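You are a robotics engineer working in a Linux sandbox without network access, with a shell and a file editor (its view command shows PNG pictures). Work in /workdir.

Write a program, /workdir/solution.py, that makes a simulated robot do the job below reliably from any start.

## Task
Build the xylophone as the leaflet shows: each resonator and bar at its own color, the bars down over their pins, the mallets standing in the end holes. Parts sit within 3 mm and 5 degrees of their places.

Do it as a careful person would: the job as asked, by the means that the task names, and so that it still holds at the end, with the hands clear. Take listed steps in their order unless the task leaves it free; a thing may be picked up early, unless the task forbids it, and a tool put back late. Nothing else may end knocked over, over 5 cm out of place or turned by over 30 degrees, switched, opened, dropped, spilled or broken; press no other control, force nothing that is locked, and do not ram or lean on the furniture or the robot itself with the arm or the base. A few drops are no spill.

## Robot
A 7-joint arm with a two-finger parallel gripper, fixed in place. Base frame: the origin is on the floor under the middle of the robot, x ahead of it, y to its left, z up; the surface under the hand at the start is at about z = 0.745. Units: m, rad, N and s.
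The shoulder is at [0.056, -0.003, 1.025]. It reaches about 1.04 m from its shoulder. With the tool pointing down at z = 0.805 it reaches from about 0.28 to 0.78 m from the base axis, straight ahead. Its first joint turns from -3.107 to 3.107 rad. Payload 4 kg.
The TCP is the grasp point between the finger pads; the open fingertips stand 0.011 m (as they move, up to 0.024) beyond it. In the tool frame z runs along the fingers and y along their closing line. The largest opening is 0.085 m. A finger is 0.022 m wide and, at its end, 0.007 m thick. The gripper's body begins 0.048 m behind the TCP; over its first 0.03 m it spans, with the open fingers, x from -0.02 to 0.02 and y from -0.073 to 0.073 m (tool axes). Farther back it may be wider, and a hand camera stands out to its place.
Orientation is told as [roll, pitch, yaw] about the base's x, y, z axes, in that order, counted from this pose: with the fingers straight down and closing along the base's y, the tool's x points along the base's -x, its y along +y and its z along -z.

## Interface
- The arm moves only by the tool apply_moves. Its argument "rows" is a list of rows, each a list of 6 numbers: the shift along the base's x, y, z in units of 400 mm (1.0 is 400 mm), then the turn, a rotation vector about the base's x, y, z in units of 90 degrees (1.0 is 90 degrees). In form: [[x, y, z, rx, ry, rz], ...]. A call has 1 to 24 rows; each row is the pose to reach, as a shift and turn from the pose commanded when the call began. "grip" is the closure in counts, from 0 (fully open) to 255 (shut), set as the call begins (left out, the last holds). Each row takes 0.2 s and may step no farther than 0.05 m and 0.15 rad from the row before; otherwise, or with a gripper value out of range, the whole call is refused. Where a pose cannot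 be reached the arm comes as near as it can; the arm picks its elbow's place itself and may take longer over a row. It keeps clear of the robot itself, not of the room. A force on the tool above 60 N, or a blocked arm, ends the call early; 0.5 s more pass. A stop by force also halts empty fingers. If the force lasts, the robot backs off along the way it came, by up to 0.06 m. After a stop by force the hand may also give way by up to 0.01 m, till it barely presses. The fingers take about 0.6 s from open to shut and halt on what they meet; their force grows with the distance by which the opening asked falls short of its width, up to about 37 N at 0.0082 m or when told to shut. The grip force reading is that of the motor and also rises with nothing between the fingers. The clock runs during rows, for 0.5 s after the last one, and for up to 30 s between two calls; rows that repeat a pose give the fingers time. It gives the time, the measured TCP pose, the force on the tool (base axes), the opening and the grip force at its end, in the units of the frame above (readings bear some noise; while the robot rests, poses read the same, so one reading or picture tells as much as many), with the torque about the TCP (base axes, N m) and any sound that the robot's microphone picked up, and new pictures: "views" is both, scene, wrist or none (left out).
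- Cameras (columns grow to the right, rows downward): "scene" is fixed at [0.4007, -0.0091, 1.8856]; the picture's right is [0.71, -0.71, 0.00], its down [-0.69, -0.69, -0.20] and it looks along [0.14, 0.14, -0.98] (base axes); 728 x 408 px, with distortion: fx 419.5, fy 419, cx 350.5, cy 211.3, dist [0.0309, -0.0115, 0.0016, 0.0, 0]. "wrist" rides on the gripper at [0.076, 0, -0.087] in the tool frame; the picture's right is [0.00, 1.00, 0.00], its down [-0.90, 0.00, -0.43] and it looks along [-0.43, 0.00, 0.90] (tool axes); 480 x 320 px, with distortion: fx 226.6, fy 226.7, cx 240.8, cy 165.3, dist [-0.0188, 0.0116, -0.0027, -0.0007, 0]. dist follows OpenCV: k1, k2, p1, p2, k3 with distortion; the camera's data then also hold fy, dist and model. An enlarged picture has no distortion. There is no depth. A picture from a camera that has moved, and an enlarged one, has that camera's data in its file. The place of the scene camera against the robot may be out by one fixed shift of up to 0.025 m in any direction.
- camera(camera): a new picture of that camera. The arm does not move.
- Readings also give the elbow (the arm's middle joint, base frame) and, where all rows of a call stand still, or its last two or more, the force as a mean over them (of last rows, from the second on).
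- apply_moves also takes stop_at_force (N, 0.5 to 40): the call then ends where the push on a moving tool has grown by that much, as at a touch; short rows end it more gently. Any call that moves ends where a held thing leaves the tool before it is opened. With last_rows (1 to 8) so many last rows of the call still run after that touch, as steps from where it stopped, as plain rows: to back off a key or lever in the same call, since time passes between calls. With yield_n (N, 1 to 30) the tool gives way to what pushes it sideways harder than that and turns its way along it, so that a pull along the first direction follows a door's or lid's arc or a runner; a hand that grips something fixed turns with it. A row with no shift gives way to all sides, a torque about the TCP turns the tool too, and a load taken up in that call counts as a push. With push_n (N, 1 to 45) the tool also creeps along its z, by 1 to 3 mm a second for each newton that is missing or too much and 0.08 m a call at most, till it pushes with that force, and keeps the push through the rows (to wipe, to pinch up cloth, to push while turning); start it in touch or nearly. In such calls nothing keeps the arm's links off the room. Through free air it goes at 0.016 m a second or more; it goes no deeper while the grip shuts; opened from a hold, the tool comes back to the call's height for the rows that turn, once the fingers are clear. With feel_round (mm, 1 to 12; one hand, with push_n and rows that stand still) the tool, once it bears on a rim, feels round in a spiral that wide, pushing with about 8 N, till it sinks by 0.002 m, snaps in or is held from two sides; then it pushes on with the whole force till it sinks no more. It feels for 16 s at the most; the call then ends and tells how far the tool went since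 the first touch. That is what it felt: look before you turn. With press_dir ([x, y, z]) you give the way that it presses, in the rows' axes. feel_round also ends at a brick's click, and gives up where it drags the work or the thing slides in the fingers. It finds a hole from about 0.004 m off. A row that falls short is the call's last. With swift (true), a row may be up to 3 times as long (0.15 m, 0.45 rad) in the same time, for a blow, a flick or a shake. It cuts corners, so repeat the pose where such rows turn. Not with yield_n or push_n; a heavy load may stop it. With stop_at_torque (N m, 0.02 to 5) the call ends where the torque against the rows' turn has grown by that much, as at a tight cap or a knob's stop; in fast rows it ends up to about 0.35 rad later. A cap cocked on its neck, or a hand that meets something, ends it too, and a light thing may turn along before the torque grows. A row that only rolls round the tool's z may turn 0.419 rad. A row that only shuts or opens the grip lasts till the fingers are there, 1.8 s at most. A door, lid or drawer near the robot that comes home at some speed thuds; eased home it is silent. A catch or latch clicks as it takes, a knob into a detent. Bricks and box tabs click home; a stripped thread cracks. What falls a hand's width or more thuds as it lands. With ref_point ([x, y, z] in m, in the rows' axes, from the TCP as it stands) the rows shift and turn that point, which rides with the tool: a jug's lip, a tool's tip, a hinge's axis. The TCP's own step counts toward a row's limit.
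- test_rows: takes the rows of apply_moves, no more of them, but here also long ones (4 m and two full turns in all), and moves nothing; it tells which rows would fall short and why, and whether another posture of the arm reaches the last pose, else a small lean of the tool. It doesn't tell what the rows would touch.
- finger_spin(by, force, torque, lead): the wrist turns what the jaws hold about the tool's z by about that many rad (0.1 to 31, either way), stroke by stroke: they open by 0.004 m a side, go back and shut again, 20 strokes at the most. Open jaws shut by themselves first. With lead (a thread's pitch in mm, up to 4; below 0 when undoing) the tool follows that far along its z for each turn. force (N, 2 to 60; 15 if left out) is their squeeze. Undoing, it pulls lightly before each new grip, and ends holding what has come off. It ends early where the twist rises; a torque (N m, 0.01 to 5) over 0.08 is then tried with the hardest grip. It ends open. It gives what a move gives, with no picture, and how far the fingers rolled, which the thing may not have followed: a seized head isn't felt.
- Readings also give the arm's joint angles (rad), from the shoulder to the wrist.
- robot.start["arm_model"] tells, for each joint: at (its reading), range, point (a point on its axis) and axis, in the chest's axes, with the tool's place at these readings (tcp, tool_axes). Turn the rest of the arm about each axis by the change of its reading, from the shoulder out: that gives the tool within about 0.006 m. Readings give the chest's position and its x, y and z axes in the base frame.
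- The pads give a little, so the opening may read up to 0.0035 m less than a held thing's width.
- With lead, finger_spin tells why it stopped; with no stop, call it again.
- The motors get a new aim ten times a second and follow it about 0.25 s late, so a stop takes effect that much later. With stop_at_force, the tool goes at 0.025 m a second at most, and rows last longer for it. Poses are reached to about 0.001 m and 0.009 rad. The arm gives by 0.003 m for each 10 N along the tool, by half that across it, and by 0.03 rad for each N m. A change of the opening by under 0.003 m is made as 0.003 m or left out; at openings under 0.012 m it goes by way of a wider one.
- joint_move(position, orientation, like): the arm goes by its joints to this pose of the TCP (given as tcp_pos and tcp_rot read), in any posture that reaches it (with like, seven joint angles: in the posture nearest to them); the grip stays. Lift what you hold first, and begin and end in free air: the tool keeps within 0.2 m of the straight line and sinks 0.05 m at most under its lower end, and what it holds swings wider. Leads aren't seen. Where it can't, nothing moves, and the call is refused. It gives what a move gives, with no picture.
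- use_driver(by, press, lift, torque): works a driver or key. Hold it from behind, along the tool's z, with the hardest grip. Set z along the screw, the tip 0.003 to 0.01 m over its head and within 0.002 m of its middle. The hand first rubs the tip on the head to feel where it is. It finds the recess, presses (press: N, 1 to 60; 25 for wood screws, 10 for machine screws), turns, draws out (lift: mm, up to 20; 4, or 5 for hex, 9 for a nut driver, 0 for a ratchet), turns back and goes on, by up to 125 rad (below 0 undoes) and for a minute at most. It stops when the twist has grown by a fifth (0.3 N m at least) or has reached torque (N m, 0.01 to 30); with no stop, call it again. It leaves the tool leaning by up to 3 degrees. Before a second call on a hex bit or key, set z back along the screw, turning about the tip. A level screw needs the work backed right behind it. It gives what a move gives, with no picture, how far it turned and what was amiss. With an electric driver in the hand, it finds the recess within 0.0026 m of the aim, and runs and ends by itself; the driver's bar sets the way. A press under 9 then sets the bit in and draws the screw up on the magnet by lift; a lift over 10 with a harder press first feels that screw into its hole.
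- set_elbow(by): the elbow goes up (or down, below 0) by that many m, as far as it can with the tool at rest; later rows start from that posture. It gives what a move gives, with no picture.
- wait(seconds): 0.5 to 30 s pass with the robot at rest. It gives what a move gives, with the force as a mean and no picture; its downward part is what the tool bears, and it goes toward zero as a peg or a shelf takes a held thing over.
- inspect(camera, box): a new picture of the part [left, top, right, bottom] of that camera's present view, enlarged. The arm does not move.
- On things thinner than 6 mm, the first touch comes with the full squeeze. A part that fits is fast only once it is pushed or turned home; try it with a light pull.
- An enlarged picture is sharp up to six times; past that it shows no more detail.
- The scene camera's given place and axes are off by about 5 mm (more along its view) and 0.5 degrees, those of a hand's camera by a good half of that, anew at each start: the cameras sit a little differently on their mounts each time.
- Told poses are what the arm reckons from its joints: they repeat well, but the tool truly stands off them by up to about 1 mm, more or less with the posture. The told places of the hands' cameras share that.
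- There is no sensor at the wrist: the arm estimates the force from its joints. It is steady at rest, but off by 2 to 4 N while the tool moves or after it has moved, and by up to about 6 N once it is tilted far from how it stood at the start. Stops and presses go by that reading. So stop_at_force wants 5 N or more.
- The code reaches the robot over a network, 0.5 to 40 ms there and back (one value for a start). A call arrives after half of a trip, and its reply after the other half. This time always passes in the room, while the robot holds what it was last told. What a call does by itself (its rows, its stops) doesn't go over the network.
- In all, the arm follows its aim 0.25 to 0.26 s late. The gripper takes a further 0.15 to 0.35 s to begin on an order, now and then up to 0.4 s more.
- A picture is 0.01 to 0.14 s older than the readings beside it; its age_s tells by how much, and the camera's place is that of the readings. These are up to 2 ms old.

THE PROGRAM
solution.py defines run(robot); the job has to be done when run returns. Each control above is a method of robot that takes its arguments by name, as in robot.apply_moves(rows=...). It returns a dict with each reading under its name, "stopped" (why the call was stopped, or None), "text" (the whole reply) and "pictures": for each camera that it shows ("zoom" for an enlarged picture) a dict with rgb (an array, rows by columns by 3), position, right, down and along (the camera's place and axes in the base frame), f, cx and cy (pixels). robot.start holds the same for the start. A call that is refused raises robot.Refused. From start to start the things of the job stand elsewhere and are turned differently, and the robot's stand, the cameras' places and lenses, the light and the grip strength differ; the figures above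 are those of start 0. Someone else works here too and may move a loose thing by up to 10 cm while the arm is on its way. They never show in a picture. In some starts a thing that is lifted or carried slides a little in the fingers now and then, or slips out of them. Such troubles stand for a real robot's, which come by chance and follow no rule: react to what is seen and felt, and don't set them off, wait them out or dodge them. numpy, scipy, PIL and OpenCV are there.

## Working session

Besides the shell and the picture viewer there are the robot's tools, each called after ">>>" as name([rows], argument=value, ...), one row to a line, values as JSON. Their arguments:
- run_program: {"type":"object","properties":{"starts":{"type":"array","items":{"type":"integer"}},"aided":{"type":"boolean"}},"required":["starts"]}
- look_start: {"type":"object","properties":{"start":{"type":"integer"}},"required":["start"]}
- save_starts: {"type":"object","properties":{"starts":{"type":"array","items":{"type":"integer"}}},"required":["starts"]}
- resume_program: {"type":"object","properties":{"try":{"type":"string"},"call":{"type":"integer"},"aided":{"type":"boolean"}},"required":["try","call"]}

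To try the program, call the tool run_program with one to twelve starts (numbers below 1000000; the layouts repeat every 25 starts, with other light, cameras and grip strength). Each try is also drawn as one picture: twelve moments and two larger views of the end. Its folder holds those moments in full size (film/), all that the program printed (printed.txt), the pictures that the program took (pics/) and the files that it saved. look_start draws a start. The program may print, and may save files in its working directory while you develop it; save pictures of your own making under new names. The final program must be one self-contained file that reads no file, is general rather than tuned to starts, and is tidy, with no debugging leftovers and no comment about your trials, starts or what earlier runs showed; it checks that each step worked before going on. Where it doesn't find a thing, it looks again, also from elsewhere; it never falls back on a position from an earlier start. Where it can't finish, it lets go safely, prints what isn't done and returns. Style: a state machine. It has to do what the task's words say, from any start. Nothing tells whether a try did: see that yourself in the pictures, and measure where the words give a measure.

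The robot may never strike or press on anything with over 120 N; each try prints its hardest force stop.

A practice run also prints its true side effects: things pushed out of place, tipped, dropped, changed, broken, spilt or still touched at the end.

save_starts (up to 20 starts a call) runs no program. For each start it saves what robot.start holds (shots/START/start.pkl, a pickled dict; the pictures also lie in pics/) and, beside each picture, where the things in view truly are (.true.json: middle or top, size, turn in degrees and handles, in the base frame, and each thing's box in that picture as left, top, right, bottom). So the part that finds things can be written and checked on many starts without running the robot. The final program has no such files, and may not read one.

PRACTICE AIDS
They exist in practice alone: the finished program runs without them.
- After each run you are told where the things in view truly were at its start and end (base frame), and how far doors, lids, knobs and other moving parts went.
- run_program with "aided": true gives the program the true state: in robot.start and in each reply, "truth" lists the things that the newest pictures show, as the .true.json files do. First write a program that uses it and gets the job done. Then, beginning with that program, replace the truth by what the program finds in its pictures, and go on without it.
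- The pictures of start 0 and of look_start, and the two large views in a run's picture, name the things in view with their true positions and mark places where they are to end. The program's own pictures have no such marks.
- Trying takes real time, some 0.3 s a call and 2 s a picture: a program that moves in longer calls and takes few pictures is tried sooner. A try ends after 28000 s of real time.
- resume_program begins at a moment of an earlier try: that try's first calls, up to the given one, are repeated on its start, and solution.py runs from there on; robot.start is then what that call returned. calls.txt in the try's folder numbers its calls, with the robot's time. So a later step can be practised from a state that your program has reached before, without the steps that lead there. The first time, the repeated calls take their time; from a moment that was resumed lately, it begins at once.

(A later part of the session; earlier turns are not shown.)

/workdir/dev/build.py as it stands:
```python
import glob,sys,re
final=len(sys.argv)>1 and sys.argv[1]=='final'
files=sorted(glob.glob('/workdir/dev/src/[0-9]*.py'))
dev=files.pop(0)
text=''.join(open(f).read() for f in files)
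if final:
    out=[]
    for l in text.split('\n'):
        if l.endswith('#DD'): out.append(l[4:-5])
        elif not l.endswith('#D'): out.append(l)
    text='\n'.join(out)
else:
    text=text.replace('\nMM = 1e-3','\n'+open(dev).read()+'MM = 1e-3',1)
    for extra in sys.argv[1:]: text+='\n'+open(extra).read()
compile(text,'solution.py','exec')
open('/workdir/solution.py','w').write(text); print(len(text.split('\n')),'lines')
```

View /workdir/pics/f324.png

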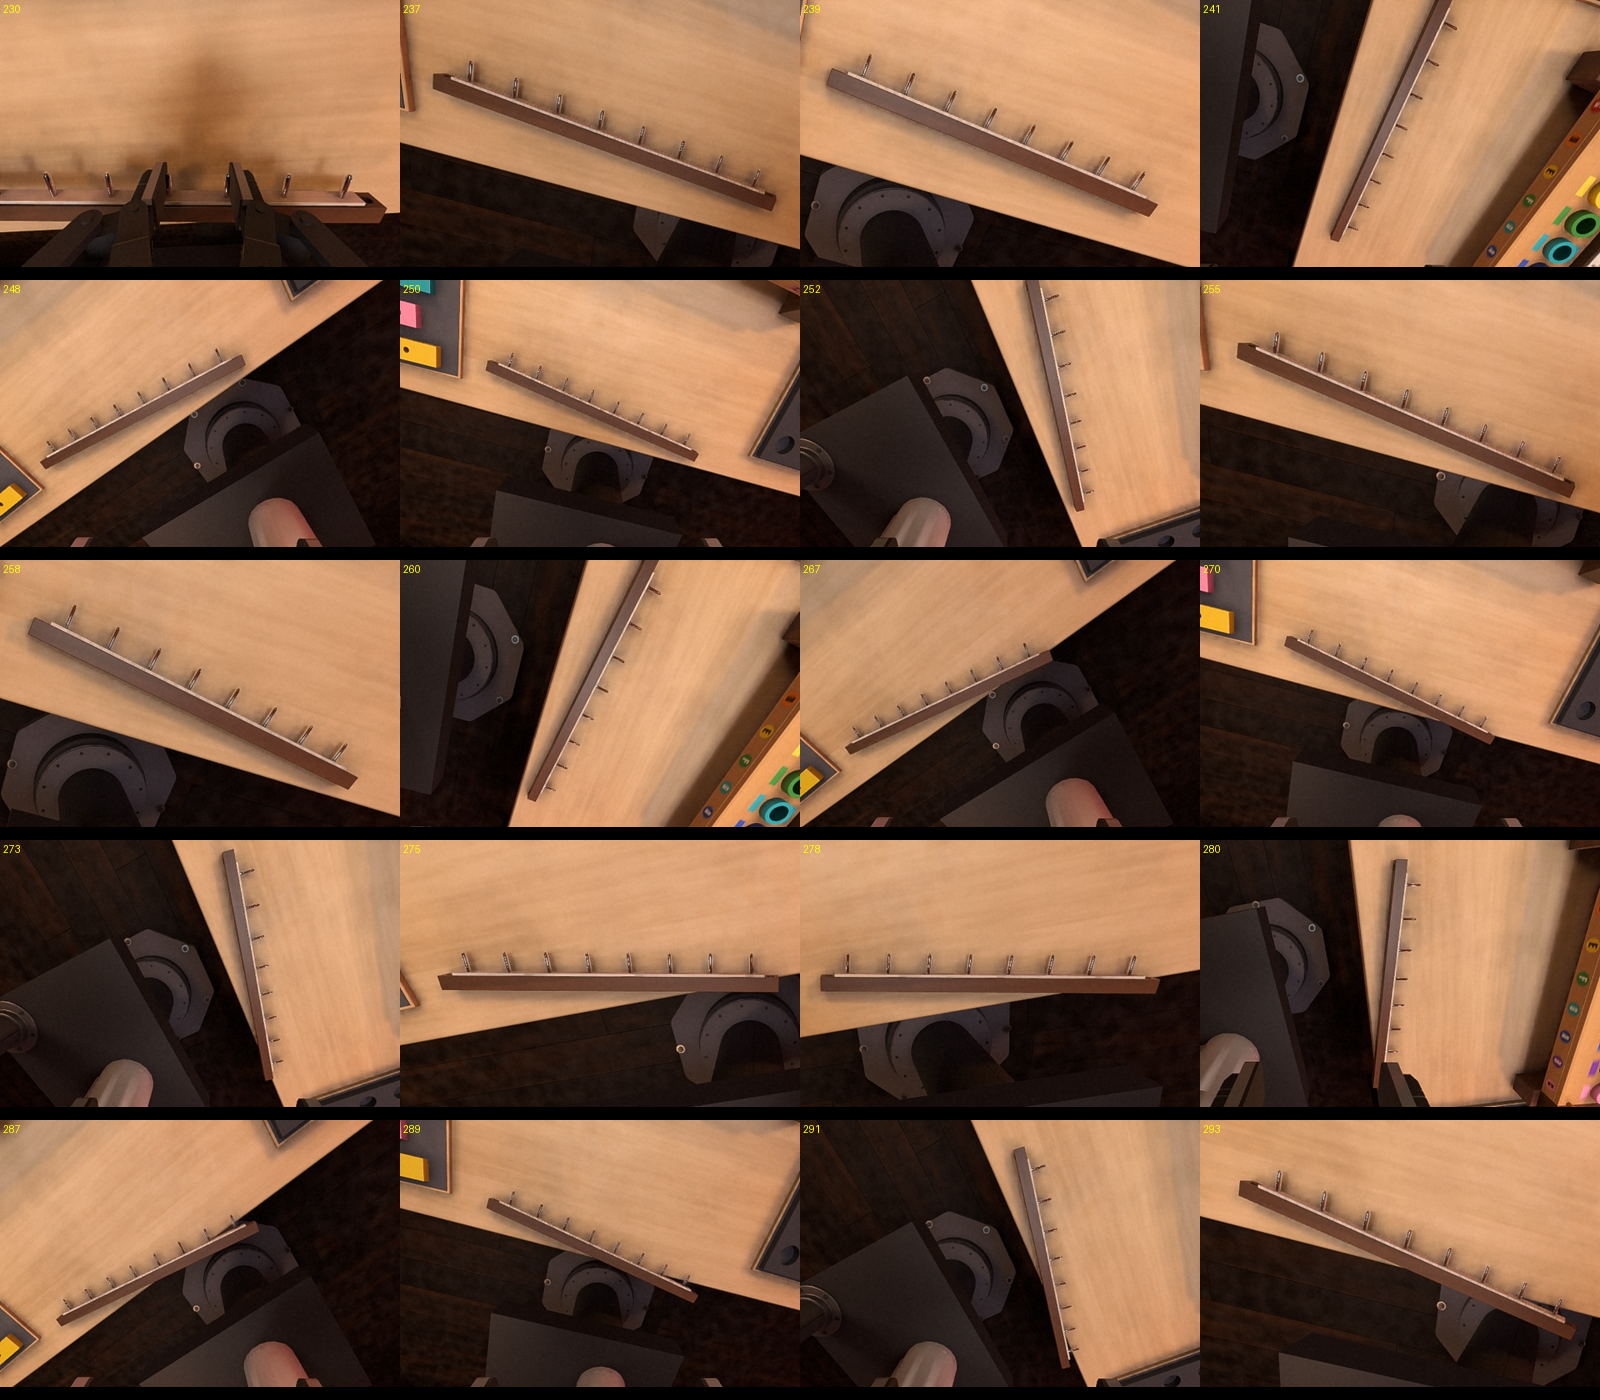

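```bash
cd /workdir/dev; cat src/40_parts*; python3 build.py; wc -l ../solution.py
```

```text
# ================================================================ the parts
TRAY_Z = TABLE_Z + TRAY_HEIGHT
ALL_ROUND = [flat((0, 0, 0), angle) for angle in np.arange(0, 360, 15) * DEG]
END_FOR_END = [Pose(), flat((0, 0, 0), np.pi)]
ROLLS = [Pose(R=turn(EX, angle * DEG)) for angle in (0, 90, -90, 180)]


@dataclass
class Grip:
    """Where the tool stands in a part's axes; only an exact grip will do to mount the part.

    `slant` is how the part stands to its goal as the fingers open to `release`.
    """
    pose: Pose
    width: float
    opening: float
    release: float
    cost: float
    exact: bool
    slant: Pose

    def putting(self, goal):
        return goal @ self.slant @ self.pose


def pinch(point, width, play, cost, exact=True, beyond=0.0, pitch=0, roll=0, heading=0, slack=None, slant=Pose()):
    """A grip with the fingertips `beyond` a point; the angles are in degrees."""
    R = turn(EX, roll * DEG) @ turn(EY, pitch * DEG) @ down(heading * DEG)
    tcp = np.array(point) + (beyond - tip_depth(width)) * R[:, 2]
    return Grip(Pose(tcp, R), width, width + 2 * play, width + 2 * (slack or play), cost, exact, slant)


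SHUT = pinch(0 * EZ, 0, 0, 0)


class Part:
    """A piece of the kit: its shape, how it is found, how it is gripped and where it belongs.

    `pose` is where it was last seen, `seat` its pose in the frame once it is mounted, `tip` the
    point that meets its place first and `entry` how far it goes down from there. `spins` are the
    turns that leave it the same, `rests` the ways it may lie on the table, best first.
    """
    name, note = "", None
    spins, rests, sight, squareness, anchor = [Pose()], [], 0.26, 0.4 * DEG, 0 * EZ

    def __init__(self):
        self.pose = self.seat = None
        self.lost = True
        self.setbacks = self.vain_searches = 0
        self.false_places, self.failed_grips = [], []

    def solids(self, pose=None):
        return [Box((pose or self.pose) @ box.pose, box.half, box.light and not self.seat) for box in self.boxes]

    def surface(self, pose=None, spacing=0.01):
        return np.concatenate([box.surface(spacing) for box in self.solids(pose)])

    @cached_property
    def all_grips(self):
        return sorted(self.grips(), key=lambda grip: grip.cost)

    def corners(self, pose=None, margin=0.0):
        return np.concatenate([box.grown(margin).corners() for box in self.solids(pose)])

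    def clue(self, view):
        """How much each pixel looks like the part."""
        return view.paints[self.note]

    def toppled(self, survey):
        """Guesses for a part that lies level, but on the wrong side."""
        return []

    def fallen(self, survey):
        """Guesses for a part that may lie at any height and slope; `lyings` are its poses about the
        middle of its `outline`."""
        long, wide = self.outline
        poses = [match @ Pose(shift * long * EX, turn(EY, pitch * DEG))
                 for z in np.arange(TABLE_Z + 0.012, DECK_Z + 0.06, 0.008)
                 for match in survey.search([(self.clue, slab_pattern(long, wide))], z, long + 0.014,
                                            np.arange(0, np.pi, 0.005 / long), apart=0.05)
                 for shift, pitch in product((0, -0.1, 0.1, -0.2, 0.2), (0, *range(-63, 64, 6)))]
        poses = [pose for pose in poses if pose.t[2] - long * abs(pose.R[2, 0]) > TABLE_Z]
        core = np.array([(x * long, y * wide, 0) for x in np.linspace(-1, 1, 13) for y in (-0.8, 0, 0.8)])
        chosen = []
        for index in np.argsort(-survey.fill(self.clue, np.array([pose @ core for pose in poses]))) if poses else []:
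            if len(chosen) < 12 and all(np.abs(poses[index] @ core - pose @ core).max() > 0.01 for pose in chosen):
                chosen.append(poses[index])
        return [pose @ lying for pose in chosen for lying in self.lyings]

    def likeness(self, views, pose):
        """How much of its outline has its paint."""
        if self.note is None:
            return 1.0
        masks = [view.covered_by(self.solids(pose)) * view.clear for view in views]
        painted = sum((mask * view.paints[self.note]).sum() for mask, view in zip(masks, views) if mask.any())
        return min(2.5 * painted / max(sum(mask.sum() for mask in masks), 1), 1.0)

    def doubts(self, pose):
        """How often a closer look has failed to find it there."""
        return sum(np.linalg.norm(pose.t - place) < 0.01 for place in self.false_places)

    def variants(self, pose):
        """Starts for a fit where the pose is known only roughly."""
        return [pose]

    def vicinity(self, pose):
        """Starts for a fit where the part may be some millimetres off, or more along its length."""
        near = around(pose, 4 * MM) + [pose @ Pose(along * MM * EX) for along in (-9, 9, -15, 15, -21, 21)]
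        return [start for other in near for start in self.variants(other)]

    def seatings(self, goal):
        """Starts for a fit where the part should be at its place."""
        return [goal, goal.shifted(4 * MM * EZ)]

    def sits_at_place(self, seat):
        """Whether a pose in the frame's axes is within the tolerance of a place for this part."""
        for place in self.places():
            off = place.inv @ seat
            shift = off @ self.anchor - self.anchor
            turned = off.tilt if self.spins is ALL_ROUND else min(
                np.linalg.norm(rotvec((off @ spin).R)) for spin in self.spins)
            if np.hypot(*shift[:2]) < 3 * MM and abs(shift[2]) < 4 * MM and turned < 4.5 * DEG:
                return True
        return False

    def seats(self, mounted):
        """The ways to lie at the first of its places that is still free."""
        taken = [part.seat.t for part in mounted if part.name == self.name]
        free = [place for place in self.places() if all(np.linalg.norm(place.t - t) > 0.03 for t in taken)]
        return [free[0] @ spin for spin in self.spins]

    def settled(self, pose, views):
        """The measured pose, put right by what is known of how the part lies."""
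        return pose

    @property
    def askew(self):
        """Whether it lies in none of the ways in which it would stay on level ground or in a stand."""
        return max(self.nearness(self.pose, rest) for rest in [Pose(), *self.rests]) < np.cos(4 * DEG)

    def grounded(self, pose):
        """The pose at the exact height of the table or a tray, where the part rests squarely on one."""
        for rest, ground in product(self.rests, (TABLE_Z, TRAY_Z)):
            drop = pose.t[2] - rest.t[2] - ground
            if self.nearness(pose, rest) > np.cos(0.5 * DEG) and abs(drop) < 4 * MM:
                return pose.shifted(-drop * EZ)
        return pose

    def nearness(self, pose, rest):
        """The cosine of the angle by which a pose is tipped from a rest."""
        return max(pose.R[2] @ spin.R @ rest.R[2] for spin in self.spins)

    def rested(self, pose, ground):
        """The pose, tipped into its nearest rest on level ground."""
        rest = self.rests[self.disorder(pose)]
        up = max((pose.R @ spin.R @ rest.R[2] for spin in self.spins), key=lambda up: up[2])
        return Pose([*pose.t[:2], ground + rest.t[2]], swing(up, EZ) @ pose.R)

    def disorder(self, pose):
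        """The index of the rest that is nearest to a pose."""
        return int(np.argmax([self.nearness(pose, rest) for rest in self.rests]))


class Resonator(Part):
    """Its origin is the middle of the open end; z points out of it."""
    HEIGHTS = (0.080, 0.071, 0.063, 0.059, 0.053, 0.047, 0.041, 0.039)
    COLLAR, COLLAR_HEIGHT, BODY, FOOT, BORE = 0.0160, 0.0108, 0.01245, 0.0118, 0.0111
    spins = ALL_ROUND

    def __init__(self, note):
        super().__init__()
        self.note, self.name, self.height = note, f"{COLOURS[note]} resonator", self.HEIGHTS[note]
        self.boxes = [Box.spanning((-0.9 * r, -0.9 * r, -depth), (0.9 * r, 0.9 * r, 0))
                      for r, depth in ((self.COLLAR, self.COLLAR_HEIGHT), (self.BODY, self.height))]
        self.tip, self.entry = -self.height * EZ, self.height - self.COLLAR_HEIGHT
        self.rests = [Pose(self.height * EZ), Pose((self.height / 2, 0, self.COLLAR), turn(EY, np.pi / 2)),
                      Pose(R=turn(EY, np.pi))]
        self.outline = self.height / 2, 0.0135
        self.lyings = [spin @ self.rests[1].shifted(-self.COLLAR * EZ) for spin in END_FOR_END]

    def edges(self, eye):
        neck, foot = -self.COLLAR_HEIGHT, -self.height
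        body = [wall(eye, self.BODY, foot, neck - 2 * MM, 8)]
        collar = [wall(eye, self.COLLAR, neck, 0, 3)]
        steep = unit(eye)[2]
        if steep > 0.25:
            collar.append(Edges.joined([circle(0 * EZ, self.COLLAR, 28),
                                        circle(0 * EZ, self.BORE, 20, hole=True)], one_face=True))
        else:
            collar.append(rim(eye, self.COLLAR, 0, -1, 10))
        if steep < -0.25:
            body.append(circle(foot * EZ, self.BODY, 28))
            collar = [clear_of_disc(piece, eye, self.BODY + 2 * MM, foot) for piece in collar]
        else:
            body.append(rim(eye, self.FOOT, foot, 1, 12))
            body = [clear_of_disc(piece, eye, self.COLLAR + 1 * MM, neck) for piece in body]
        return Edges.joined(collar + body)

    def guesses(self, survey):
        mouth = [(self.clue, ring_pattern((-1, self.COLLAR))),
                 (lambda view: stands_out(view.value, 21, 0.5),
                  ring_pattern((self.BORE + MM, self.COLLAR - MM), (-1, self.BORE - MM)))]
        foot = [(self.clue, ring_pattern((-1, self.BODY), (self.COLLAR + 2 * MM, self.COLLAR + 7 * MM)))]
        side = [(self.clue, slab_pattern(*self.outline))]
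        for ground in (TRAY_Z, TABLE_Z):
            yield from survey.search(mouth, ground + self.height, 0.018)
            for pose in survey.search(foot, ground + self.height, 0.024):
                yield pose @ Pose(-self.height * EZ) @ self.rests[2]
        for pose in survey.search(side, TABLE_Z + 0.018, 0.056, np.arange(0, 180, 10) * DEG):
            yield from (pose.shifted(-2 * MM * EZ) @ lying for lying in self.lyings)

    def leeway(self, pose):
        return leeway(5, 2, 2, 0) if abs(pose.R[2, 2]) > 0.7 else np.r_[[5 * MM] * 3, 6 * DEG, 6 * DEG, 0]

    def settled(self, pose, views):
        axis = pose.R[:, 2]
        if abs(axis[2]) > np.cos(4 * DEG):
            return Pose(pose.t, self.rests[0 if axis[2] > 0 else 2].R)
        return Pose(pose.t, turn(EZ, bearing(axis)) @ turn(EY, pose.tilt))

    def grips(self):
        """Upright, it is taken by its collar; the other grips take it upside down or lying."""
        collar, body = 2 * self.COLLAR, 2 * self.BODY
        depths = (max(self.height / 2, 0.023), 1), (self.height - 0.011, 2)
        yield pinch(-0.0085 * EZ, collar, 0.006, 0)
        yield pinch(-0.0085 * EZ, collar, 0.003, 1)
        yield pinch(self.tip + 0.015 * EZ, body, 0.007, 1, False, pitch=180)
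        for heading in (0, 180):
            yield pinch(-0.006 * EZ, collar, 0.005, 2, True, 0, -15, 0, heading)
            for (depth, cost), pitch, (play, low) in product(depths, (90, 104, 118, 132), ((7, 7), (3, 4))):
                beyond = min(low * MM, (low + 3 - 11 * abs(np.cos(pitch * DEG))) * MM / np.sin(pitch * DEG))
                yield pinch(-depth * EZ, body, play * MM, cost + (7 - low) + (pitch - 90) / 28, False, beyond,
                            -pitch, 0, heading)
            for pitch, cost in ((55, 2.5), (45, 3), (65, 3)):
                yield pinch(-0.005 * EZ, collar, 0.006, cost, False, 0.0085, -pitch, 0, heading)
            for beyond, cost in ((0.006, 4), (0.001, 5)):
                yield pinch(self.tip / 2, self.height, min(0.005, (0.084 - self.height) / 2), cost, False,
                            beyond, -90, 0, heading - 90)
            for pitch in (125, 135):
                yield pinch(self.tip + 0.011 * EZ, body, 0.007, 2, False, 0.007, -pitch, 0, heading)

    def places(self):
        return [Pose((NOTE_X[self.note], 0, self.COLLAR_HEIGHT))]


class Slat(Part):
    """A long part with a flat top, gripped across its width."""

    def variants(self, pose):
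        return [pose @ Pose(R=turn(EX, roll * DEG)) for roll in (0, -18, 18)]

    def settled(self, pose, views):
        up = pose.R @ pose.R[2].round()
        square = np.abs(pose.R[2]).max() > np.cos(2.5 * DEG)
        return Pose(pose.t, swing(up, EZ) @ pose.R) if square else pose

    def slat_grips(self, block, places, headings):
        """Each place is an offset along the block, its cost and whether it allows an exact grip."""
        bottom, top, width = block.bounds[0][2], block.bounds[1][2], 2 * block.half[1]
        middle = Pose((top + bottom) / 2 * EZ)
        for (offset, cost, exact), pitch, heading in product(places, (0, -15, 15, -30, 30, -45, 45), headings):
            corner, cost = 0.011 * abs(np.sin(pitch * DEG)), cost + (pitch / 15) ** 2
            for height, play, drop, extra in ((2, 3, 0, 0), (2, 2, 0, 0.5), (7.3, 2, 0, 2.3), (7.3, 2, 3, 2.4)):
                yield pinch((offset, 0, bottom + height * MM + corner), width, play * MM, cost + extra,
                            exact and abs(pitch) <= 30, 0, pitch, 0, heading, 1.3 * MM, Pose(drop * MM * EZ))
            for roll in (-10, 10, -20, 20, -30, 30):
                sine, cosine = abs(np.sin(roll * DEG)), np.cos(roll * DEG)
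                lift = (width * sine + (top - bottom) * (cosine - 1)) / 2
                slant = middle @ Pose(lift * EZ, turn(EX, -roll * DEG)) @ middle.inv
                shallow = [((0.0008 - corner) / np.cos(pitch * DEG), 2.5)] * (abs(roll) == 10)
                for beyond, extra in ((0.0045 + lift - corner, 0), (0.004 - corner / 2, 2), *shallow):
                    yield pinch(middle.t + offset * EX, width * cosine + (top - bottom) * sine, 3 * MM,
                                cost + abs(roll) / 4 + extra, False, beyond, pitch, roll, heading, slant=slant)


class Bar(Slat):
    """Its origin is its middle; x points to the top of its letter and z out of that face."""
    LENGTHS = (0.180, 0.170, 0.160, 0.156, 0.147, 0.139, 0.131, 0.128)
    WIDTH, THICKNESS, HOLE = 0.026, 0.013, 0.0035

    def __init__(self, note):
        super().__init__()
        self.note, self.name = note, f"{COLOURS[note]} bar"
        self.half = np.array([self.LENGTHS[note], self.WIDTH, self.THICKNESS]) / 2
        self.boxes = [Box(Pose(), self.half, light=True)]
        top = self.half[2] * EZ
        self.tip, self.entry = -top, Rail.PIN_HEIGHT
        on_end = [Pose(R=turn(EY, side * np.pi / 2)) for side in (-1, 1)]
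        self.rests = [way.shifted(np.abs(way.R[2]) @ self.half * EZ) for way in ROLLS[:1] + on_end + ROLLS[1:]]
        self.outline, self.lyings = self.half[:2], [Pose(-top / 2), ROLLS[1]]
        self.face = Edges.joined([oblong(top, self.half, (20, 7)),
                                  *(circle(top + side * RAIL_Y * EX, self.HOLE, 10, hole=True)
                                    for side in (-1, 1))], one_face=True)

    def edges(self, eye):
        """The face that shows broadest and its sides; the far border of a mere sliver stands for both."""
        roll = max(ROLLS, key=lambda roll: eye @ roll.R[:, 2] * np.abs(self.half @ roll.R[:, 1]))
        eye, half = eye @ roll.R, np.abs(self.half @ roll.R)
        face = self.face if half[1] > half[2] else oblong(half[2] * EZ, half, (20, 5))
        side = -(unit(eye - face.points) * face.inward).sum(axis=1) * 2 * half[2]
        return Edges.joined([face[(side < 0) | (side > 2.5 * MM)], flanks(eye, half, -half[2], (14, 7))]).placed(roll)

    def guesses(self, survey):
        top = [(self.clue, slab_pattern(*self.outline))]
        for pose in survey.search(top, TRAY_Z + 0.011, self.half[0] + 0.014, np.arange(0, 180, 3) * DEG,
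                                  apart=0.05):
            yield pose.shifted(self.tip)

    def toppled(self, survey):
        edge = [(self.clue, slab_pattern(self.half[0], self.half[2], halo=0.01))]
        for ground in (TABLE_Z, TRAY_Z):
            for pose in survey.search(edge, ground + self.half[1], self.half[0] + 0.014, np.arange(0, 180, 3) * DEG):
                yield pose @ ROLLS[1]

    def leeway(self, pose):
        return np.r_[5 * MM, 5 * MM, 5 * MM, 10 * DEG, 3 * DEG, 3 * DEG]

    def settled(self, pose, views):
        """The letter tells which way round it lies; where a blank face shows, it is on the other."""
        pose = super().settled(pose, views)
        ways = [pose @ roll @ spin for roll in (ROLLS[0], ROLLS[3]) for spin in END_FOR_END]
        return max(ways, key=lambda way: self.letter_match(views, way))

    def letter_match(self, views, pose):
        """How well the letter matches, from 0 to 1; between a letter and a blank where no view shows it."""
        glyph = np.float32([[".+#".index(mark) for mark in row.split()[self.note % 7]]
                            for row in LETTERS.strip().splitlines()])
        glyph = cv2.GaussianBlur(cv2.resize(np.pad(glyph, 2), None, fx=4, fy=4), (0, 0), 1)
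        field = grid_on(pose @ Pose(-self.tip), (0.014, 0.009), 0.25 * MM)
        matches, weights = [], []
        for view in views:
            facing = unit(view.camera.t - pose.t) @ pose.R[:, 2]
            if facing > 0.3 and view.sees(field[::16, ::16]).all():
                patch = np.ascontiguousarray(view.read(view.project(field), view.lab)[::-1, ::-1, 0].T)
                matches.append(np.abs(cv2.matchTemplate(patch, glyph, cv2.TM_CCOEFF_NORMED)).max())
                weights.append(facing / view.pixel_size(pose.t) ** 2)
        return np.average(matches, weights=weights) if matches else 0.7

    def grips(self):
        """It can be taken on any side. Slanting grips at its ends turn it over, by standing it on end."""
        places = [(offset, abs(offset) / 0.015, abs(offset) < 0.03) for offset in (0, -0.025, 0.025, -0.048, 0.048)]
        for roll in ROLLS:
            long, wide, high = half = np.abs(self.half @ roll.R)
            slanting = [pinch((end * (long - 0.025), 0, 2 * MM - high + 0.011 * np.sin(pitch * DEG)), 2 * wide,
                              play * MM, 6 - play / 4 + (pitch != 45), False, 0, end * pitch, 0, heading)
                        for end, heading, pitch, play in product((-1, 1), (0, 180), (45, 32, 58), (8, 3))]
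            for grip in [*self.slat_grips(Box(Pose(), half), places, (0, 180)), *slanting]:
                yield replace(grip, pose=roll @ grip.pose, slant=roll @ grip.slant @ roll.inv,
                              exact=grip.exact and roll is ROLLS[0])

    def places(self):
        return [flat((NOTE_X[self.note], 0, Rail.HEIGHT + self.half[2]), np.pi / 2)]

    def seats(self, mounted):
        """It goes where the pins of the mounted rails stand."""
        front, back = sorted((rail.seat @ (NOTE_X[self.note] * np.sign(rail.seat.R[0, 0]) * EX)
                              for rail in mounted if isinstance(rail, Rail)), key=lambda pin: pin[1])
        return [flat([*(front + back)[:2] / 2, Rail.HEIGHT + self.half[2]], bearing(back - front))]


class Rail(Slat):
    """Its origin is the middle of the felt; x runs along it and z along the pins."""
    HALF, FELT_HALF = (0.1665, 0.008), (0.153, 0.006)
    HEIGHT, FELT, PIN, PIN_HEIGHT, HOLE = 0.016, 0.0025, 0.00175, 0.020, 0.0035
    name, spins, sight, squareness = "pin rail", END_FOR_END, 0.42, 0.12 * DEG
    tip, entry, rests = -HEIGHT * EZ, DOWEL_HEIGHT, [Pose(HEIGHT * EZ), ROLLS[1].shifted(HALF[1] * EZ)]
    outline, lyings = FELT_HALF, [Pose()]

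    def __init__(self):
        super().__init__()
        long, wide = self.HALF
        self.boxes = [Box.spanning((-long, -wide, -self.HEIGHT), (long, wide, 0))]
        self.boxes += [Box.spanning((x - self.PIN, -self.PIN, 0), (x + self.PIN, self.PIN, self.PIN_HEIGHT))
                       for x in NOTE_X]
        self.wood = Box.spanning((-long, -wide, -self.HEIGHT), (long, wide, -self.FELT))
        self.face = oblong(0 * EZ, self.FELT_HALF, (32, 5))
        self.holes = [circle(side * DOWEL_X * EX - self.FELT * EZ, self.HOLE, 8, hole=True) for side in (-1, 1)]

    def edges(self, eye):
        pins = Edges.joined([wall(eye, self.PIN, 3 * MM, self.PIN_HEIGHT - 3 * MM, 3, x * EX) for x in NOTE_X])
        if eye[2] > abs(eye[1]) / 2:
            return Edges.joined([self.face, *self.holes, pins, flanks(eye, self.HALF, -self.HEIGHT, (20, 3))])
        rolled, half = self.wood.pose @ ROLLS[1 if eye[1] < 0 else 2], self.wood.half[[0, 2, 1]]
        side = [oblong(half[2] * EZ, half, (28, 5)), flanks(rolled.inv @ eye, half, -half[2], (14, 3))]
        return Edges.joined([Edges.joined(side).placed(rolled), pins[~self.wood.hides(eye, pins.points)]])

    def clue(self, view):
        return stands_out(view.value * (1 - view.saturation), 15, 0.3)

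    def guesses(self, survey):
        felt = [(self.clue, slab_pattern(*self.outline))]
        return survey.search(felt, TRAY_Z + 0.011, 0.17, np.arange(0, 180, 1.5) * DEG)

    def toppled(self, survey):
        side = [(lambda view: view.dark_brown, slab_pattern(*self.HALF))]
        for ground in (TABLE_Z, TRAY_Z):
            for match in survey.search(side, ground + self.HALF[1], 0.18, np.arange(0, 180, 1.5) * DEG, count=3):
                yield from (match @ roll @ self.wood.pose.inv for roll in ROLLS[1:3])

    def leeway(self, pose):
        return np.r_[6 * MM, 5 * MM, 5 * MM, 10 * DEG, 2 * DEG, 2 * DEG]

    def grips(self):
        """Gripped toward one end, that end stays in the camera's view. On its side, it is taken by two pins."""
        yield from self.slat_grips(self.boxes[0], ((0.076, 0, True), (0, 3, False)), (0,))
        pitch = NOTE_X[1] - NOTE_X[0]
        for x, roll, heading in product(np.arange(-2, 3) * pitch, (45, 58, 70, 90), (-90, 90)):
            point = (x, 0.011 * np.cos(roll * DEG) + 1.5 * MM - self.HALF[1], 0.011 * np.sin(roll * DEG) + 3 * MM)
            yield pinch(point, pitch + 2 * self.PIN, 5 * MM, 4 + abs(x) / 0.03 + roll / 45, False, 0, 0, -roll, heading)

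    def places(self):
        return [Pose((0, side * RAIL_Y, self.HEIGHT)) for side in (1, -1)]


class Mallet(Part):
    """Its origin is the middle of its head; z points away from the shaft.

    The shaft has PLAY in its hole; the head may stand SWAY off the hole's axis.
    """
    HEAD, SHAFT, LENGTH, CHAMFER, PLAY, SWAY = 0.0124, 0.004, 0.180, 0.0025, 0.001, 0.004
    name, spins, sight = "mallet", ALL_ROUND, 0.30
    tip, entry = -LENGTH * EZ, 0.036
    anchor = tip + entry / 2 * EZ
    rests = [Pose((LENGTH / 2, 0, HEAD), turn(EY, np.arccos((HEAD - SHAFT) / LENGTH)))]

    def __init__(self):
        super().__init__()
        self.boxes = [Box(Pose(), np.full(3, 0.85 * self.HEAD)),
                      Box.spanning((-self.SHAFT, -self.SHAFT, -self.LENGTH), (self.SHAFT, self.SHAFT, 0))]

    def edges(self, eye):
        facing = Pose(R=swing(EZ, unit(eye)))
        share = self.HEAD / np.linalg.norm(eye)
        head = circle(self.HEAD * share * EZ, self.HEAD * np.sqrt(1 - share ** 2), 32).placed(facing)
        end = (rim(eye, self.SHAFT, self.CHAMFER - self.LENGTH, 1, 10) if unit(eye - self.tip)[2] > 0.9
               else rim(eye, self.SHAFT - self.CHAMFER / 2, -self.LENGTH, 1, 10))
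        shaft = Edges.joined([wall(eye, self.SHAFT, self.CHAMFER - self.LENGTH, -self.HEAD, 18), end])
        aside = np.linalg.norm(np.cross(unit(eye - shaft.points), shaft.points), axis=1)
        return Edges.joined([head, shaft[aside > self.HEAD + 2 * MM]])

    def leanings(self, pose, pivot):
        return [pose] + [pose @ Pose(pivot, turn(level(angle * DEG), lean * DEG)) @ Pose(-pivot)
                         for lean, step in ((1.6, 60), (3.2, 30)) for angle in range(0, 360, step)]

    def variants(self, pose):
        return [pose] + self.leanings(Pose(pose.t), 0 * EZ) * bool(pose.tilt < 10 * DEG)

    def seatings(self, goal):
        return self.leanings(goal, self.anchor)

    def clue(self, view):
        return -stands_out(view.value, 61, 0.6)

    def heads(self, survey, z, count):
        spot = ring_pattern((-1, self.HEAD), (self.HEAD + 2 * MM, self.HEAD + 7 * MM))
        return survey.search([(self.clue, spot)], z, 0.022, count=count)

    def guesses(self, survey):
        return self.heads(survey, TRAY_Z + self.LENGTH, 16)

    def fallen(self, survey):
        return [Pose(head.t, swing(EZ, -self.shaft_from(head.t, survey.views)))
                for z in np.arange(TABLE_Z + self.HEAD, DECK_Z + 0.08, 0.012) for head in self.heads(survey, z, 4)]

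    def shaft_from(self, head, views):
        """The direction from a head in which the views show a thin stick most plainly."""
        slopes, headings = np.meshgrid(np.arange(-40, 41, 2.5) * DEG, np.arange(0, 360, 1.5) * DEG)
        ways = np.column_stack([np.cos(slopes.ravel()) * f(headings.ravel()) for f in (np.cos, np.sin)]
                               + [np.sin(slopes.ravel())])
        ways = ways[(head + self.LENGTH * ways)[:, 2] > TABLE_Z - 0.005]
        points = head + ways[:, None] * np.linspace(0.025, 0.97 * self.LENGTH, 12)[:, None]
        score = np.zeros(len(ways))
        for view in views:
            if view.frames(head, 0):
                aside = 1.7 * self.SHAFT * unit(np.cross(ways, view.camera.t - head))[:, None]
                left, middle, right = (view.read(view.project(points + k * aside), view.lab) for k in (-1, 0, 1))
                score += np.minimum(np.minimum(np.linalg.norm(middle - left, axis=2),
                                               np.linalg.norm(middle - right, axis=2)), 10).mean(axis=1)
        return ways[score.argmax()]

    def leeway(self, pose):
        return leeway(5, 4, 3, 0)

    def settled(self, pose, views):
        return Pose(pose.t, swing(EZ, pose.R[:, 2]) if pose.tilt < 30 * DEG
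                    else turn(EZ, bearing(pose.R[:, 2])) @ turn(EY, pose.tilt))

    def grips(self):
        """At the pitches of the exact grips, the camera sees the tip past the head."""
        for pitch, beyond, cost in ((0, 10, 0), (12, 10, 1), (-12, 10, 2), (24, 10, 4), (35, 4, 8), (-57, 6, 9)):
            yield pinch(0 * EZ, 2 * self.HEAD, 0.008, cost, True, beyond * MM, pitch)
        for pitch, heading in product((-90, -80, -100, -70, -110), (0, 180)):
            for (play, beyond), skew in product(((8, 8), (4, 4)), (0, -25, 25, -45, 45)):
                yield pinch(0 * EZ, 2 * self.HEAD, play * MM, 4 - beyond / 4 + abs(skew) / 15, False,
                            beyond * MM, pitch, 0, heading + skew)
            for along in (0.04, 0.08, 0.12, 0.16):
                yield pinch(-along * EZ, 2 * self.SHAFT, 0.005, 3 + along / 0.03, False, 0.003, pitch, 0, heading)

    def places(self):
        return [Pose((side * END_HOLE_X, 0, self.LENGTH - self.entry)) for side in (-1, 1)]
2408 lines
2407 ../solution.py
```

>>> run_program(starts=[324])

```text
start 324: the program ran to its end; ended at 792 s after 464 calls; force stops 0; side effects: none; picture: runs/050_start324/film.png
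truly, at the start (base frame, m): xylophone frame middle [0.603, 0.047, 0.793], turned -94.0 degrees; red resonator middle [0.487, -0.259, 0.795], turned -91.0 degrees; red xylophone bar middle [0.478, 0.401, 0.761], turned 2.0 degrees; orange resonator middle [0.43, -0.202, 0.791], turned -91.0 degrees; orange xylophone bar middle [0.604, 0.397, 0.761], turned 2.0 degrees; yellow resonator middle [0.545, -0.26, 0.787], turned -91.0 degrees; yellow xylophone bar middle [0.352, 0.389, 0.761], turned 2.0 degrees; green resonator middle [0.372, -0.2, 0.785], turned -91.0 degrees; green xylophone bar middle [0.562, 0.404, 0.761], turned 2.0 degrees; teal resonator middle [0.429, -0.258, 0.781], turned -91.0 degrees; teal xylophone bar middle [0.436, 0.392, 0.761], turned 2.0 degrees; blue resonator middle [0.546, -0.204, 0.778], turned -91.0 degrees; blue xylophone bar middle [0.646, 0.407, 0.761], turned 2.0 degrees; purple resonator middle [0.384, -0.367, 0.776], turned -91.0 degrees; purple xylophone bar middle [0.52, 0.394, 0.761], turned 2.0 degrees; pink resonator middle [0.488, -0.203, 0.774], turned -91.0 degrees
truly, at the end (base frame, m): xylophone frame middle [0.603, 0.047, 0.793], turned -94.0 degrees; red xylophone bar middle [0.614, 0.187, 0.853], turned -94.0 degrees; orange xylophone bar middle [0.611, 0.147, 0.853], turned -95.0 degrees; yellow resonator middle [0.608, 0.107, 0.809], turned 10.0 degrees; yellow xylophone bar middle [0.608, 0.107, 0.853], turned -94.0 degrees; green resonator middle [0.605, 0.067, 0.811], turned -5.0 degrees; green xylophone bar middle [0.605, 0.067, 0.853], turned -94.0 degrees; teal resonator middle [0.602, 0.027, 0.815], turned -6.0 degrees; teal xylophone bar middle [0.602, 0.027, 0.853], turned -94.0 degrees;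 blue resonator middle [0.599, -0.012, 0.818], turned -81.0 degrees; blue xylophone bar middle [0.598, -0.013, 0.853], turned -94.0 degrees; purple resonator middle [0.596, -0.053, 0.82], turned -110.0 degrees; purple xylophone bar middle [0.596, -0.053, 0.853], turned -94.0 degrees; pink resonator middle [0.593, -0.092, 0.821], turned -6.0 degrees; pink xylophone bar middle [0.593, -0.093, 0.853], turned -94.0 degrees; pin rail middle [0.645, 0.044, 0.848], turned 86.0 degrees
The xylophone is built.
```

```bash
cd /workdir/runs/050_start324; ls; grep -n "rail" log.txt | head -40; awk '/pin rail/{f=1} f' log.txt | grep -v "    line" | sed -n 1,150p | cut -c1-260
```

```text
calls.txt
dev.pkl
film
film.png
log.txt
pics
printed.txt
solution.py
15:  search pin rail 0.85 467 0.85 <505.5 -318.7 771.2 y-1.0 t0.7>
16:  search pin rail 0.95 351 0.95 <641.3 -417.1 753.9 y-0.1 t89.2>
183:306 #166 LOCATE pin rail
185:308 #168 APPROACH pin rail
188:311 #170 PICK pin rail
190:317 #173 MOUNT pin rail
200:336 #184 CHECK pin rail
203:336 #185 CHOOSE pin rail
204:336 #185 LOCATE pin rail
209:352 #192 APPROACH pin rail
212:359 #194 PICK pin rail
214:365 #197 SET_DOWN pin rail
218:382 #204 LOCATE pin rail
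220:384 #206 APPROACH pin rail
223:387 #208 PICK pin rail
226:SETBACK pin rail the arm was stopped on its way 
227:393 #211 RECOVER pin rail
228:398 #215 REVIEW pin rail
231:402 #219 SEARCH pin rail
232:  search pin rail 0.91 474 0.91 <336.0 58.0 760.1 y83.0 t0.8>
233:409 #225 CHOOSE pin rail
234:409 #225 LOCATE pin rail
236:412 #227 APPROACH pin rail
239:415 #229 PICK pin rail
241:421 #232 MOUNT pin rail
249:434 #240 CHECK pin rail
252:434 #241 CHOOSE pin rail
253:434 #241 REVIEW pin rail
256:440 #245 CHOOSE pin rail
  search pin rail 0.85 467 0.85 <505.5 -318.7 771.2 y-1.0 t0.7>
  search pin rail 0.95 351 0.95 <641.3 -417.1 753.9 y-0.1 t89.2>
  search mallet 0.86 188 0.86 <626.7 -261.5 934.8 y-0.0 t1.3>
  search mallet 0.82 194 0.82 <627.9 -204.9 935.3 y-0.0 t1.8>
  search red resonator 0.88 227 0.88 <487.5 -258.5 835.5 y-94.4 t1.8>
  search orange resonator 0.82 177 0.82 <430.6 -201.3 825.6 y-94.4 t1.0>
  search yellow resonator 0.85 272 0.85 <545.4 -259.5 818.0 y-94.4 t0.3>
  search green resonator 0.85 195 0.85 <372.6 -200.2 814.0 y-94.4 t0.6>
  search teal resonator 0.88 138 0.88 <429.5 -257.3 807.5 y-94.4 t0.2>
  search blue resonator 0.92 290 0.92 <546.5 -203.5 801.2 y-94.4 t1.2>
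  search purple resonator 0.89 130 0.89 <384.4 -366.6 795.6 y-94.4 t0.4>
  search pink resonator 0.84 281 0.84 <488.5 -202.4 793.7 y-94.4 t1.1>
59 #35 CHOOSE None
59 #35 LOCATE red resonator
  aside 0.85 76 <0.1 0.1 -0.0 y-0.0 t1.2>
92 #37 APPROACH red resonator
  plan 0.35 <-0.0 -0.0 14.4 y0.0 t180.0> seat tool <487.7 -258.4 899.9 y-30.0 t180.0> -30.00
  above 0.80 0.72 76 <-0.1 -0.2 -0.5 y-0.0 t0.0> <487.5 -258.6 835.1 y-0.0 t0.0>
94 #39 PICK red resonator
  gripped 32.90 19.30 [-0.1, 0.1, -0.2] [0.1, -0.4, 1.5]
101 #42 MOUNT red resonator
  frame 0.98 183 <0.2 -0.1 0.3 y-0.0 t0.0>
  held 0.95 78 [-0.1, 0.1, 0.2] [0.2, 0.2, -0.0]
  frame 0.98 144 <-0.3 0.1 -0.0 y0.0 t0.0>
  held 0.95 78 [-0.1, 0.0, 0.1] [0.1, 0.0, -0.0]
  lowered [-0.2, 0.3, -0.5] [-3.4, 0.6, -0.0] [0.0, 0.2, 0.5] 32.90
115 #49 CHECK red resonator
  frame 0.96 115 <0.1 -0.1 0.1 y0.0 t0.0>
  check 0.90 54 <0.3 0.1 0.4 y0.0 t0.2>
115 #50 CHOOSE red resonator
115 #50 LOCATE orange resonator
  aside 0.95 74 <-0.1 0.0 -0.2 y-0.0 t1.2>
119 #52 APPROACH orange resonator
  plan 0.52 <-0.0 -0.0 14.4 y0.0 t180.0> seat tool <430.5 -201.3 890.0 y-30.0 t180.0> -30.00
  above 0.81 0.80 74 <-0.0 -0.0 0.5 y-0.0 t0.0> <430.5 -201.3 826.1 y-0.0 t0.0>
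120 #54 PICK orange resonator
  gripped 32.90 20.50 [0.1, -0.1, -0.1] [0.4, -0.6, 1.0]
127 #57 MOUNT orange resonator
  frame 0.98 126 <0.2 -0.0 0.0 y-0.0 t0.0>
  held 0.83 78 [0.1, 0.0, 0.4] [0.1, 0.2, -0.0]
  frame 0.99 121 <-0.2 0.2 -0.1 y0.0 t0.0>
  held 0.82 78 [0.1, -0.0, -0.1] [0.1, -0.0, -0.0]
  lowered [0.1, 0.0, -0.3] [1.0, 0.2, 0.0] [-0.4, -0.6, 2.3] 32.90
147 #66 CHECK orange resonator
  frame 0.98 127 <-0.0 0.2 0.1 y-0.0 t0.0>
  check 0.96 54 <0.5 0.1 0.5 y-0.0 t0.2>
147 #67 CHOOSE orange resonator
147 #67 LOCATE yellow resonator
  aside 0.85 74 <-0.0 -0.5 0.6 y-0.0 t0.2>
151 #69 APPROACH yellow resonator
  plan 0.87 <-0.0 -0.0 14.4 y0.0 t180.0> seat tool <545.5 -259.7 882.4 y-45.0 t180.0> -45.00
  above 0.81 0.78 74 <0.2 -0.0 0.1 y0.0 t0.1> <545.7 -259.7 818.1 y0.0 t0.1>
153 #71 PICK yellow resonator
  gripped 32.90 20.30 [-0.2, 0.4, 0.1] [-0.3, -0.6, 1.0]
159 #74 MOUNT yellow resonator
  frame 0.98 127 <0.2 -0.2 -0.0 y0.0 t0.0>
  held 0.79 76 [-0.2, 0.0, -0.3] [-0.1, 0.1, 0.0]
  frame 0.98 125 <-0.2 0.0 0.1 y0.0 t0.0>
  held 0.80 76 [-0.1, 0.0, 0.1] [0.1, 0.0, -0.0]
  lowered [0.5, -0.3, -0.4] [0.8, 0.8, -0.0] [-0.1, -0.8, 2.0] 32.90
177 #81 CHECK yellow resonator
  frame 0.96 126 <-0.0 -0.1 0.1 y-0.0 t0.0>
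  check 0.98 54 <0.6 -0.2 0.6 y-0.0 t0.2>
177 #82 CHOOSE yellow resonator
177 #82 LOCATE green resonator
  aside 0.81 72 <0.1 -0.2 0.8 y-0.0 t1.0>
180 #84 APPROACH green resonator
  plan 0.58 <-0.0 -0.0 14.4 y0.0 t180.0> seat tool <372.4 -200.7 878.4 y-30.0 t180.0> -30.00
  above 0.78 0.77 72 <0.1 0.2 0.1 y0.0 t0.1> <372.5 -200.5 814.1 y0.0 t0.1>
182 #86 PICK green resonator
  gripped 32.90 20.50 [-0.1, 0.0, 0.1] [-0.1, 0.1, 1.3]
188 #89 MOUNT green resonator
  frame 0.98 118 <0.0 0.2 -0.0 y0.1 t0.0>
  held 0.87 76 [0.0, 0.1, 0.1] [0.2, 0.3, 0.0]
  frame 0.99 118 <-0.1 -0.2 -0.1 y-0.1 t0.0>
  held 0.86 76 [-0.0, 0.0, -0.0] [0.0, -0.1, -0.0]
  lowered [0.1, -0.7, -0.4] [-1.1, -0.4, 0.0] [-0.4, -0.5, 0.8] 32.90
202 #96 CHECK green resonator
  frame 0.99 123 <0.2 0.1 -0.1 y-0.0 t0.0>
  check 0.93 54 <0.6 -0.6 0.2 y0.0 t0.1>
202 #97 CHOOSE green resonator
202 #97 REVIEW green resonator
  frame 1.00 200 <0.1 -0.1 -0.0 y0.1 t0.0>
  frame 0.97 198 <0.0 0.0 -0.4 y-0.0 t0.0>
206 #101 CHOOSE green resonator
206 #101 LOCATE teal resonator
  aside 0.74 70 <0.3 0.1 0.8 y-0.0 t0.6>
208 #103 APPROACH teal resonator
  plan 0.63 <-0.0 -0.0 14.4 y0.0 t180.0> seat tool <429.5 -257.4 871.9 y-30.0 t180.0> -30.00
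  above 0.81 0.78 72 <0.3 -0.4 0.6 y0.0 t0.1> <429.8 -257.7 808.1 y0.0 t0.1>
210 #105 PICK teal resonator
  gripped 32.90 19.30 [-0.1, -0.1, 0.3] [0.2, -0.9, 1.4]
217 #108 MOUNT teal resonator
  frame 0.98 124 <-0.0 0.3 0.3 y-0.0 t0.0>
  held 0.90 76 [-0.1, 0.0, 0.4] [0.7, -0.0, -0.0]
  frame 0.98 119 <0.1 0.0 0.1 y-0.0 t0.0>
  held 0.90 76 [-0.1, -0.0, 0.1] [-0.1, -0.0, 0.0]
  lowered [0.1, -0.8, -0.2] [3.5, -2.4, -0.0] [0.2, -0.8, 1.9] 32.90
230 #115 CHECK teal resonator
  frame 0.99 126 <-0.2 0.1 0.2 y0.0 t0.0>
  check 0.93 54 <0.7 -0.4 0.4 y-0.0 t0.1>
230 #116 CHOOSE teal resonator
230 #116 LOCATE blue resonator
  aside 0.77 68 <0.3 -0.2 0.8 y0.0 t0.6>
232 #118 APPROACH blue resonator
  plan 1.93 <-0.0 -0.0 14.4 y0.0 t180.0> seat tool <546.8 -204.0 865.6 y45.0 t180.0> 45.00
  above 0.77 0.80 70 <0.1 0.4 0.9 y-0.0 t0.1> <546.9 -203.6 802.1 y-0.0 t0.1>
234 #120 PICK blue resonator
  gripped 32.40 20.30 [0.1, -0.1, -0.3] [0.1, -1.0, 0.4]
240 #123 MOUNT blue resonator
  frame 0.98 128 <-0.1 -0.2 -0.1 y-0.0 t0.0>
  held 0.86 74 [-0.1, -0.0, 0.5] [0.4, -0.1, 0.0]
  frame 0.96 114 <-0.0 0.1 -0.0 y-0.0 t0.0>
  held 0.88 74 [-0.1, 0.0, 0.1] [-0.4, 0.0, -0.0]
  lowered [0.2, -0.5, -0.6] [2.3, 1.8, -0.0] [0.1, -0.7, 1.1] 32.40
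252 #130 CHECK blue resonator
  frame 0.99 122 <0.0 0.1 0.2 y0.0 t0.0>
  check 0.91 54 <0.7 -0.1 0.4 y-0.0 t0.1>
252 #131 CHOOSE blue resonator
252 #131 LOCATE purple resonator
  aside 0.89 66 <0.3 0.1 1.5 y-0.0 t0.2>
256 #133 APPROACH purple resonator
  plan 0.70 <-0.0 -0.0 14.4 y0.0 t180.0> seat tool <384.0 -366.7 860.0 y-45.0 t180.0> -45.00
  above 0.88 0.90 68 <0.4 0.1 0.5 y0.0 t0.1> <384.4 -366.7 796.1 y0.0 t0.1>
257 #135 PICK purple resonator
  gripped 32.40 19.00 [0.2, -0.0, -0.5] [-0.2, -1.2, 1.3]
264 #138 MOUNT purple resonator
  frame 0.97 122 <0.3 -0.1 -0.4 y0.1 t0.0>
  held 0.96 72 [0.2, 0.0, 0.4] [-0.3, 0.3, 0.0]
  frame 0.98 109 <0.1 -0.0 0.2 y-0.0 t0.0>
  held 0.96 72 [0.2, 0.0, -0.3] [0.4, 0.1, -0.0]
  lowered [0.0, 0.7, -0.3] [-4.0, 0.2, -0.0] [-0.4, -1.2, 1.1] 32.40
276 #145 CHECK purple resonator
  frame 0.98 123 <-0.3 -0.2 -0.2 y0.0 t0.0>
  check 0.87 54 <1.6 0.2 1.9 y0.0 t0.3>
276 #146 CHOOSE purple resonator
276 #146 LOCATE pink resonator
  aside 0.83 66 <-0.0 -0.2 0.3 y-0.0 t0.6>
279 #148 APPROACH pink resonator
  plan 0.78 <-0.0 -0.0 14.4 y0.0 t180.0> seat tool <488.4 -202.4 858.1 y-30.0 t180.0> -30.00
  above 0.78 0.71 66 <0.2 -0.2 0.4 y0.0 t0.1> <488.6 -202.7 794.1 y0.0 t0.1>
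281 #150 PICK pink resonator
  gripped 32.90 20.70 [-0.0, -0.0, -0.1] [-0.2, -1.0, 0.8]
287 #153 MOUNT pink resonator
  frame 0.97 100 <0.1 0.0 -0.0 y-0.1 t0.0>
  held 0.88 72 [-0.0, 0.1, 0.1] [0.0, 0.2, -0.0]
  frame 0.93 98 <-0.2 0.1 0.1 y0.0 t0.0>
  held 0.88 72 [0.0, 0.1, -0.0] [0.1, -0.1, -0.0]
  lowered [0.1, -0.5, -0.0] [-2.2, 2.6, 0.0] [0.2, -1.7, 2.0] 32.90
301 #161 CHECK pink resonator
```

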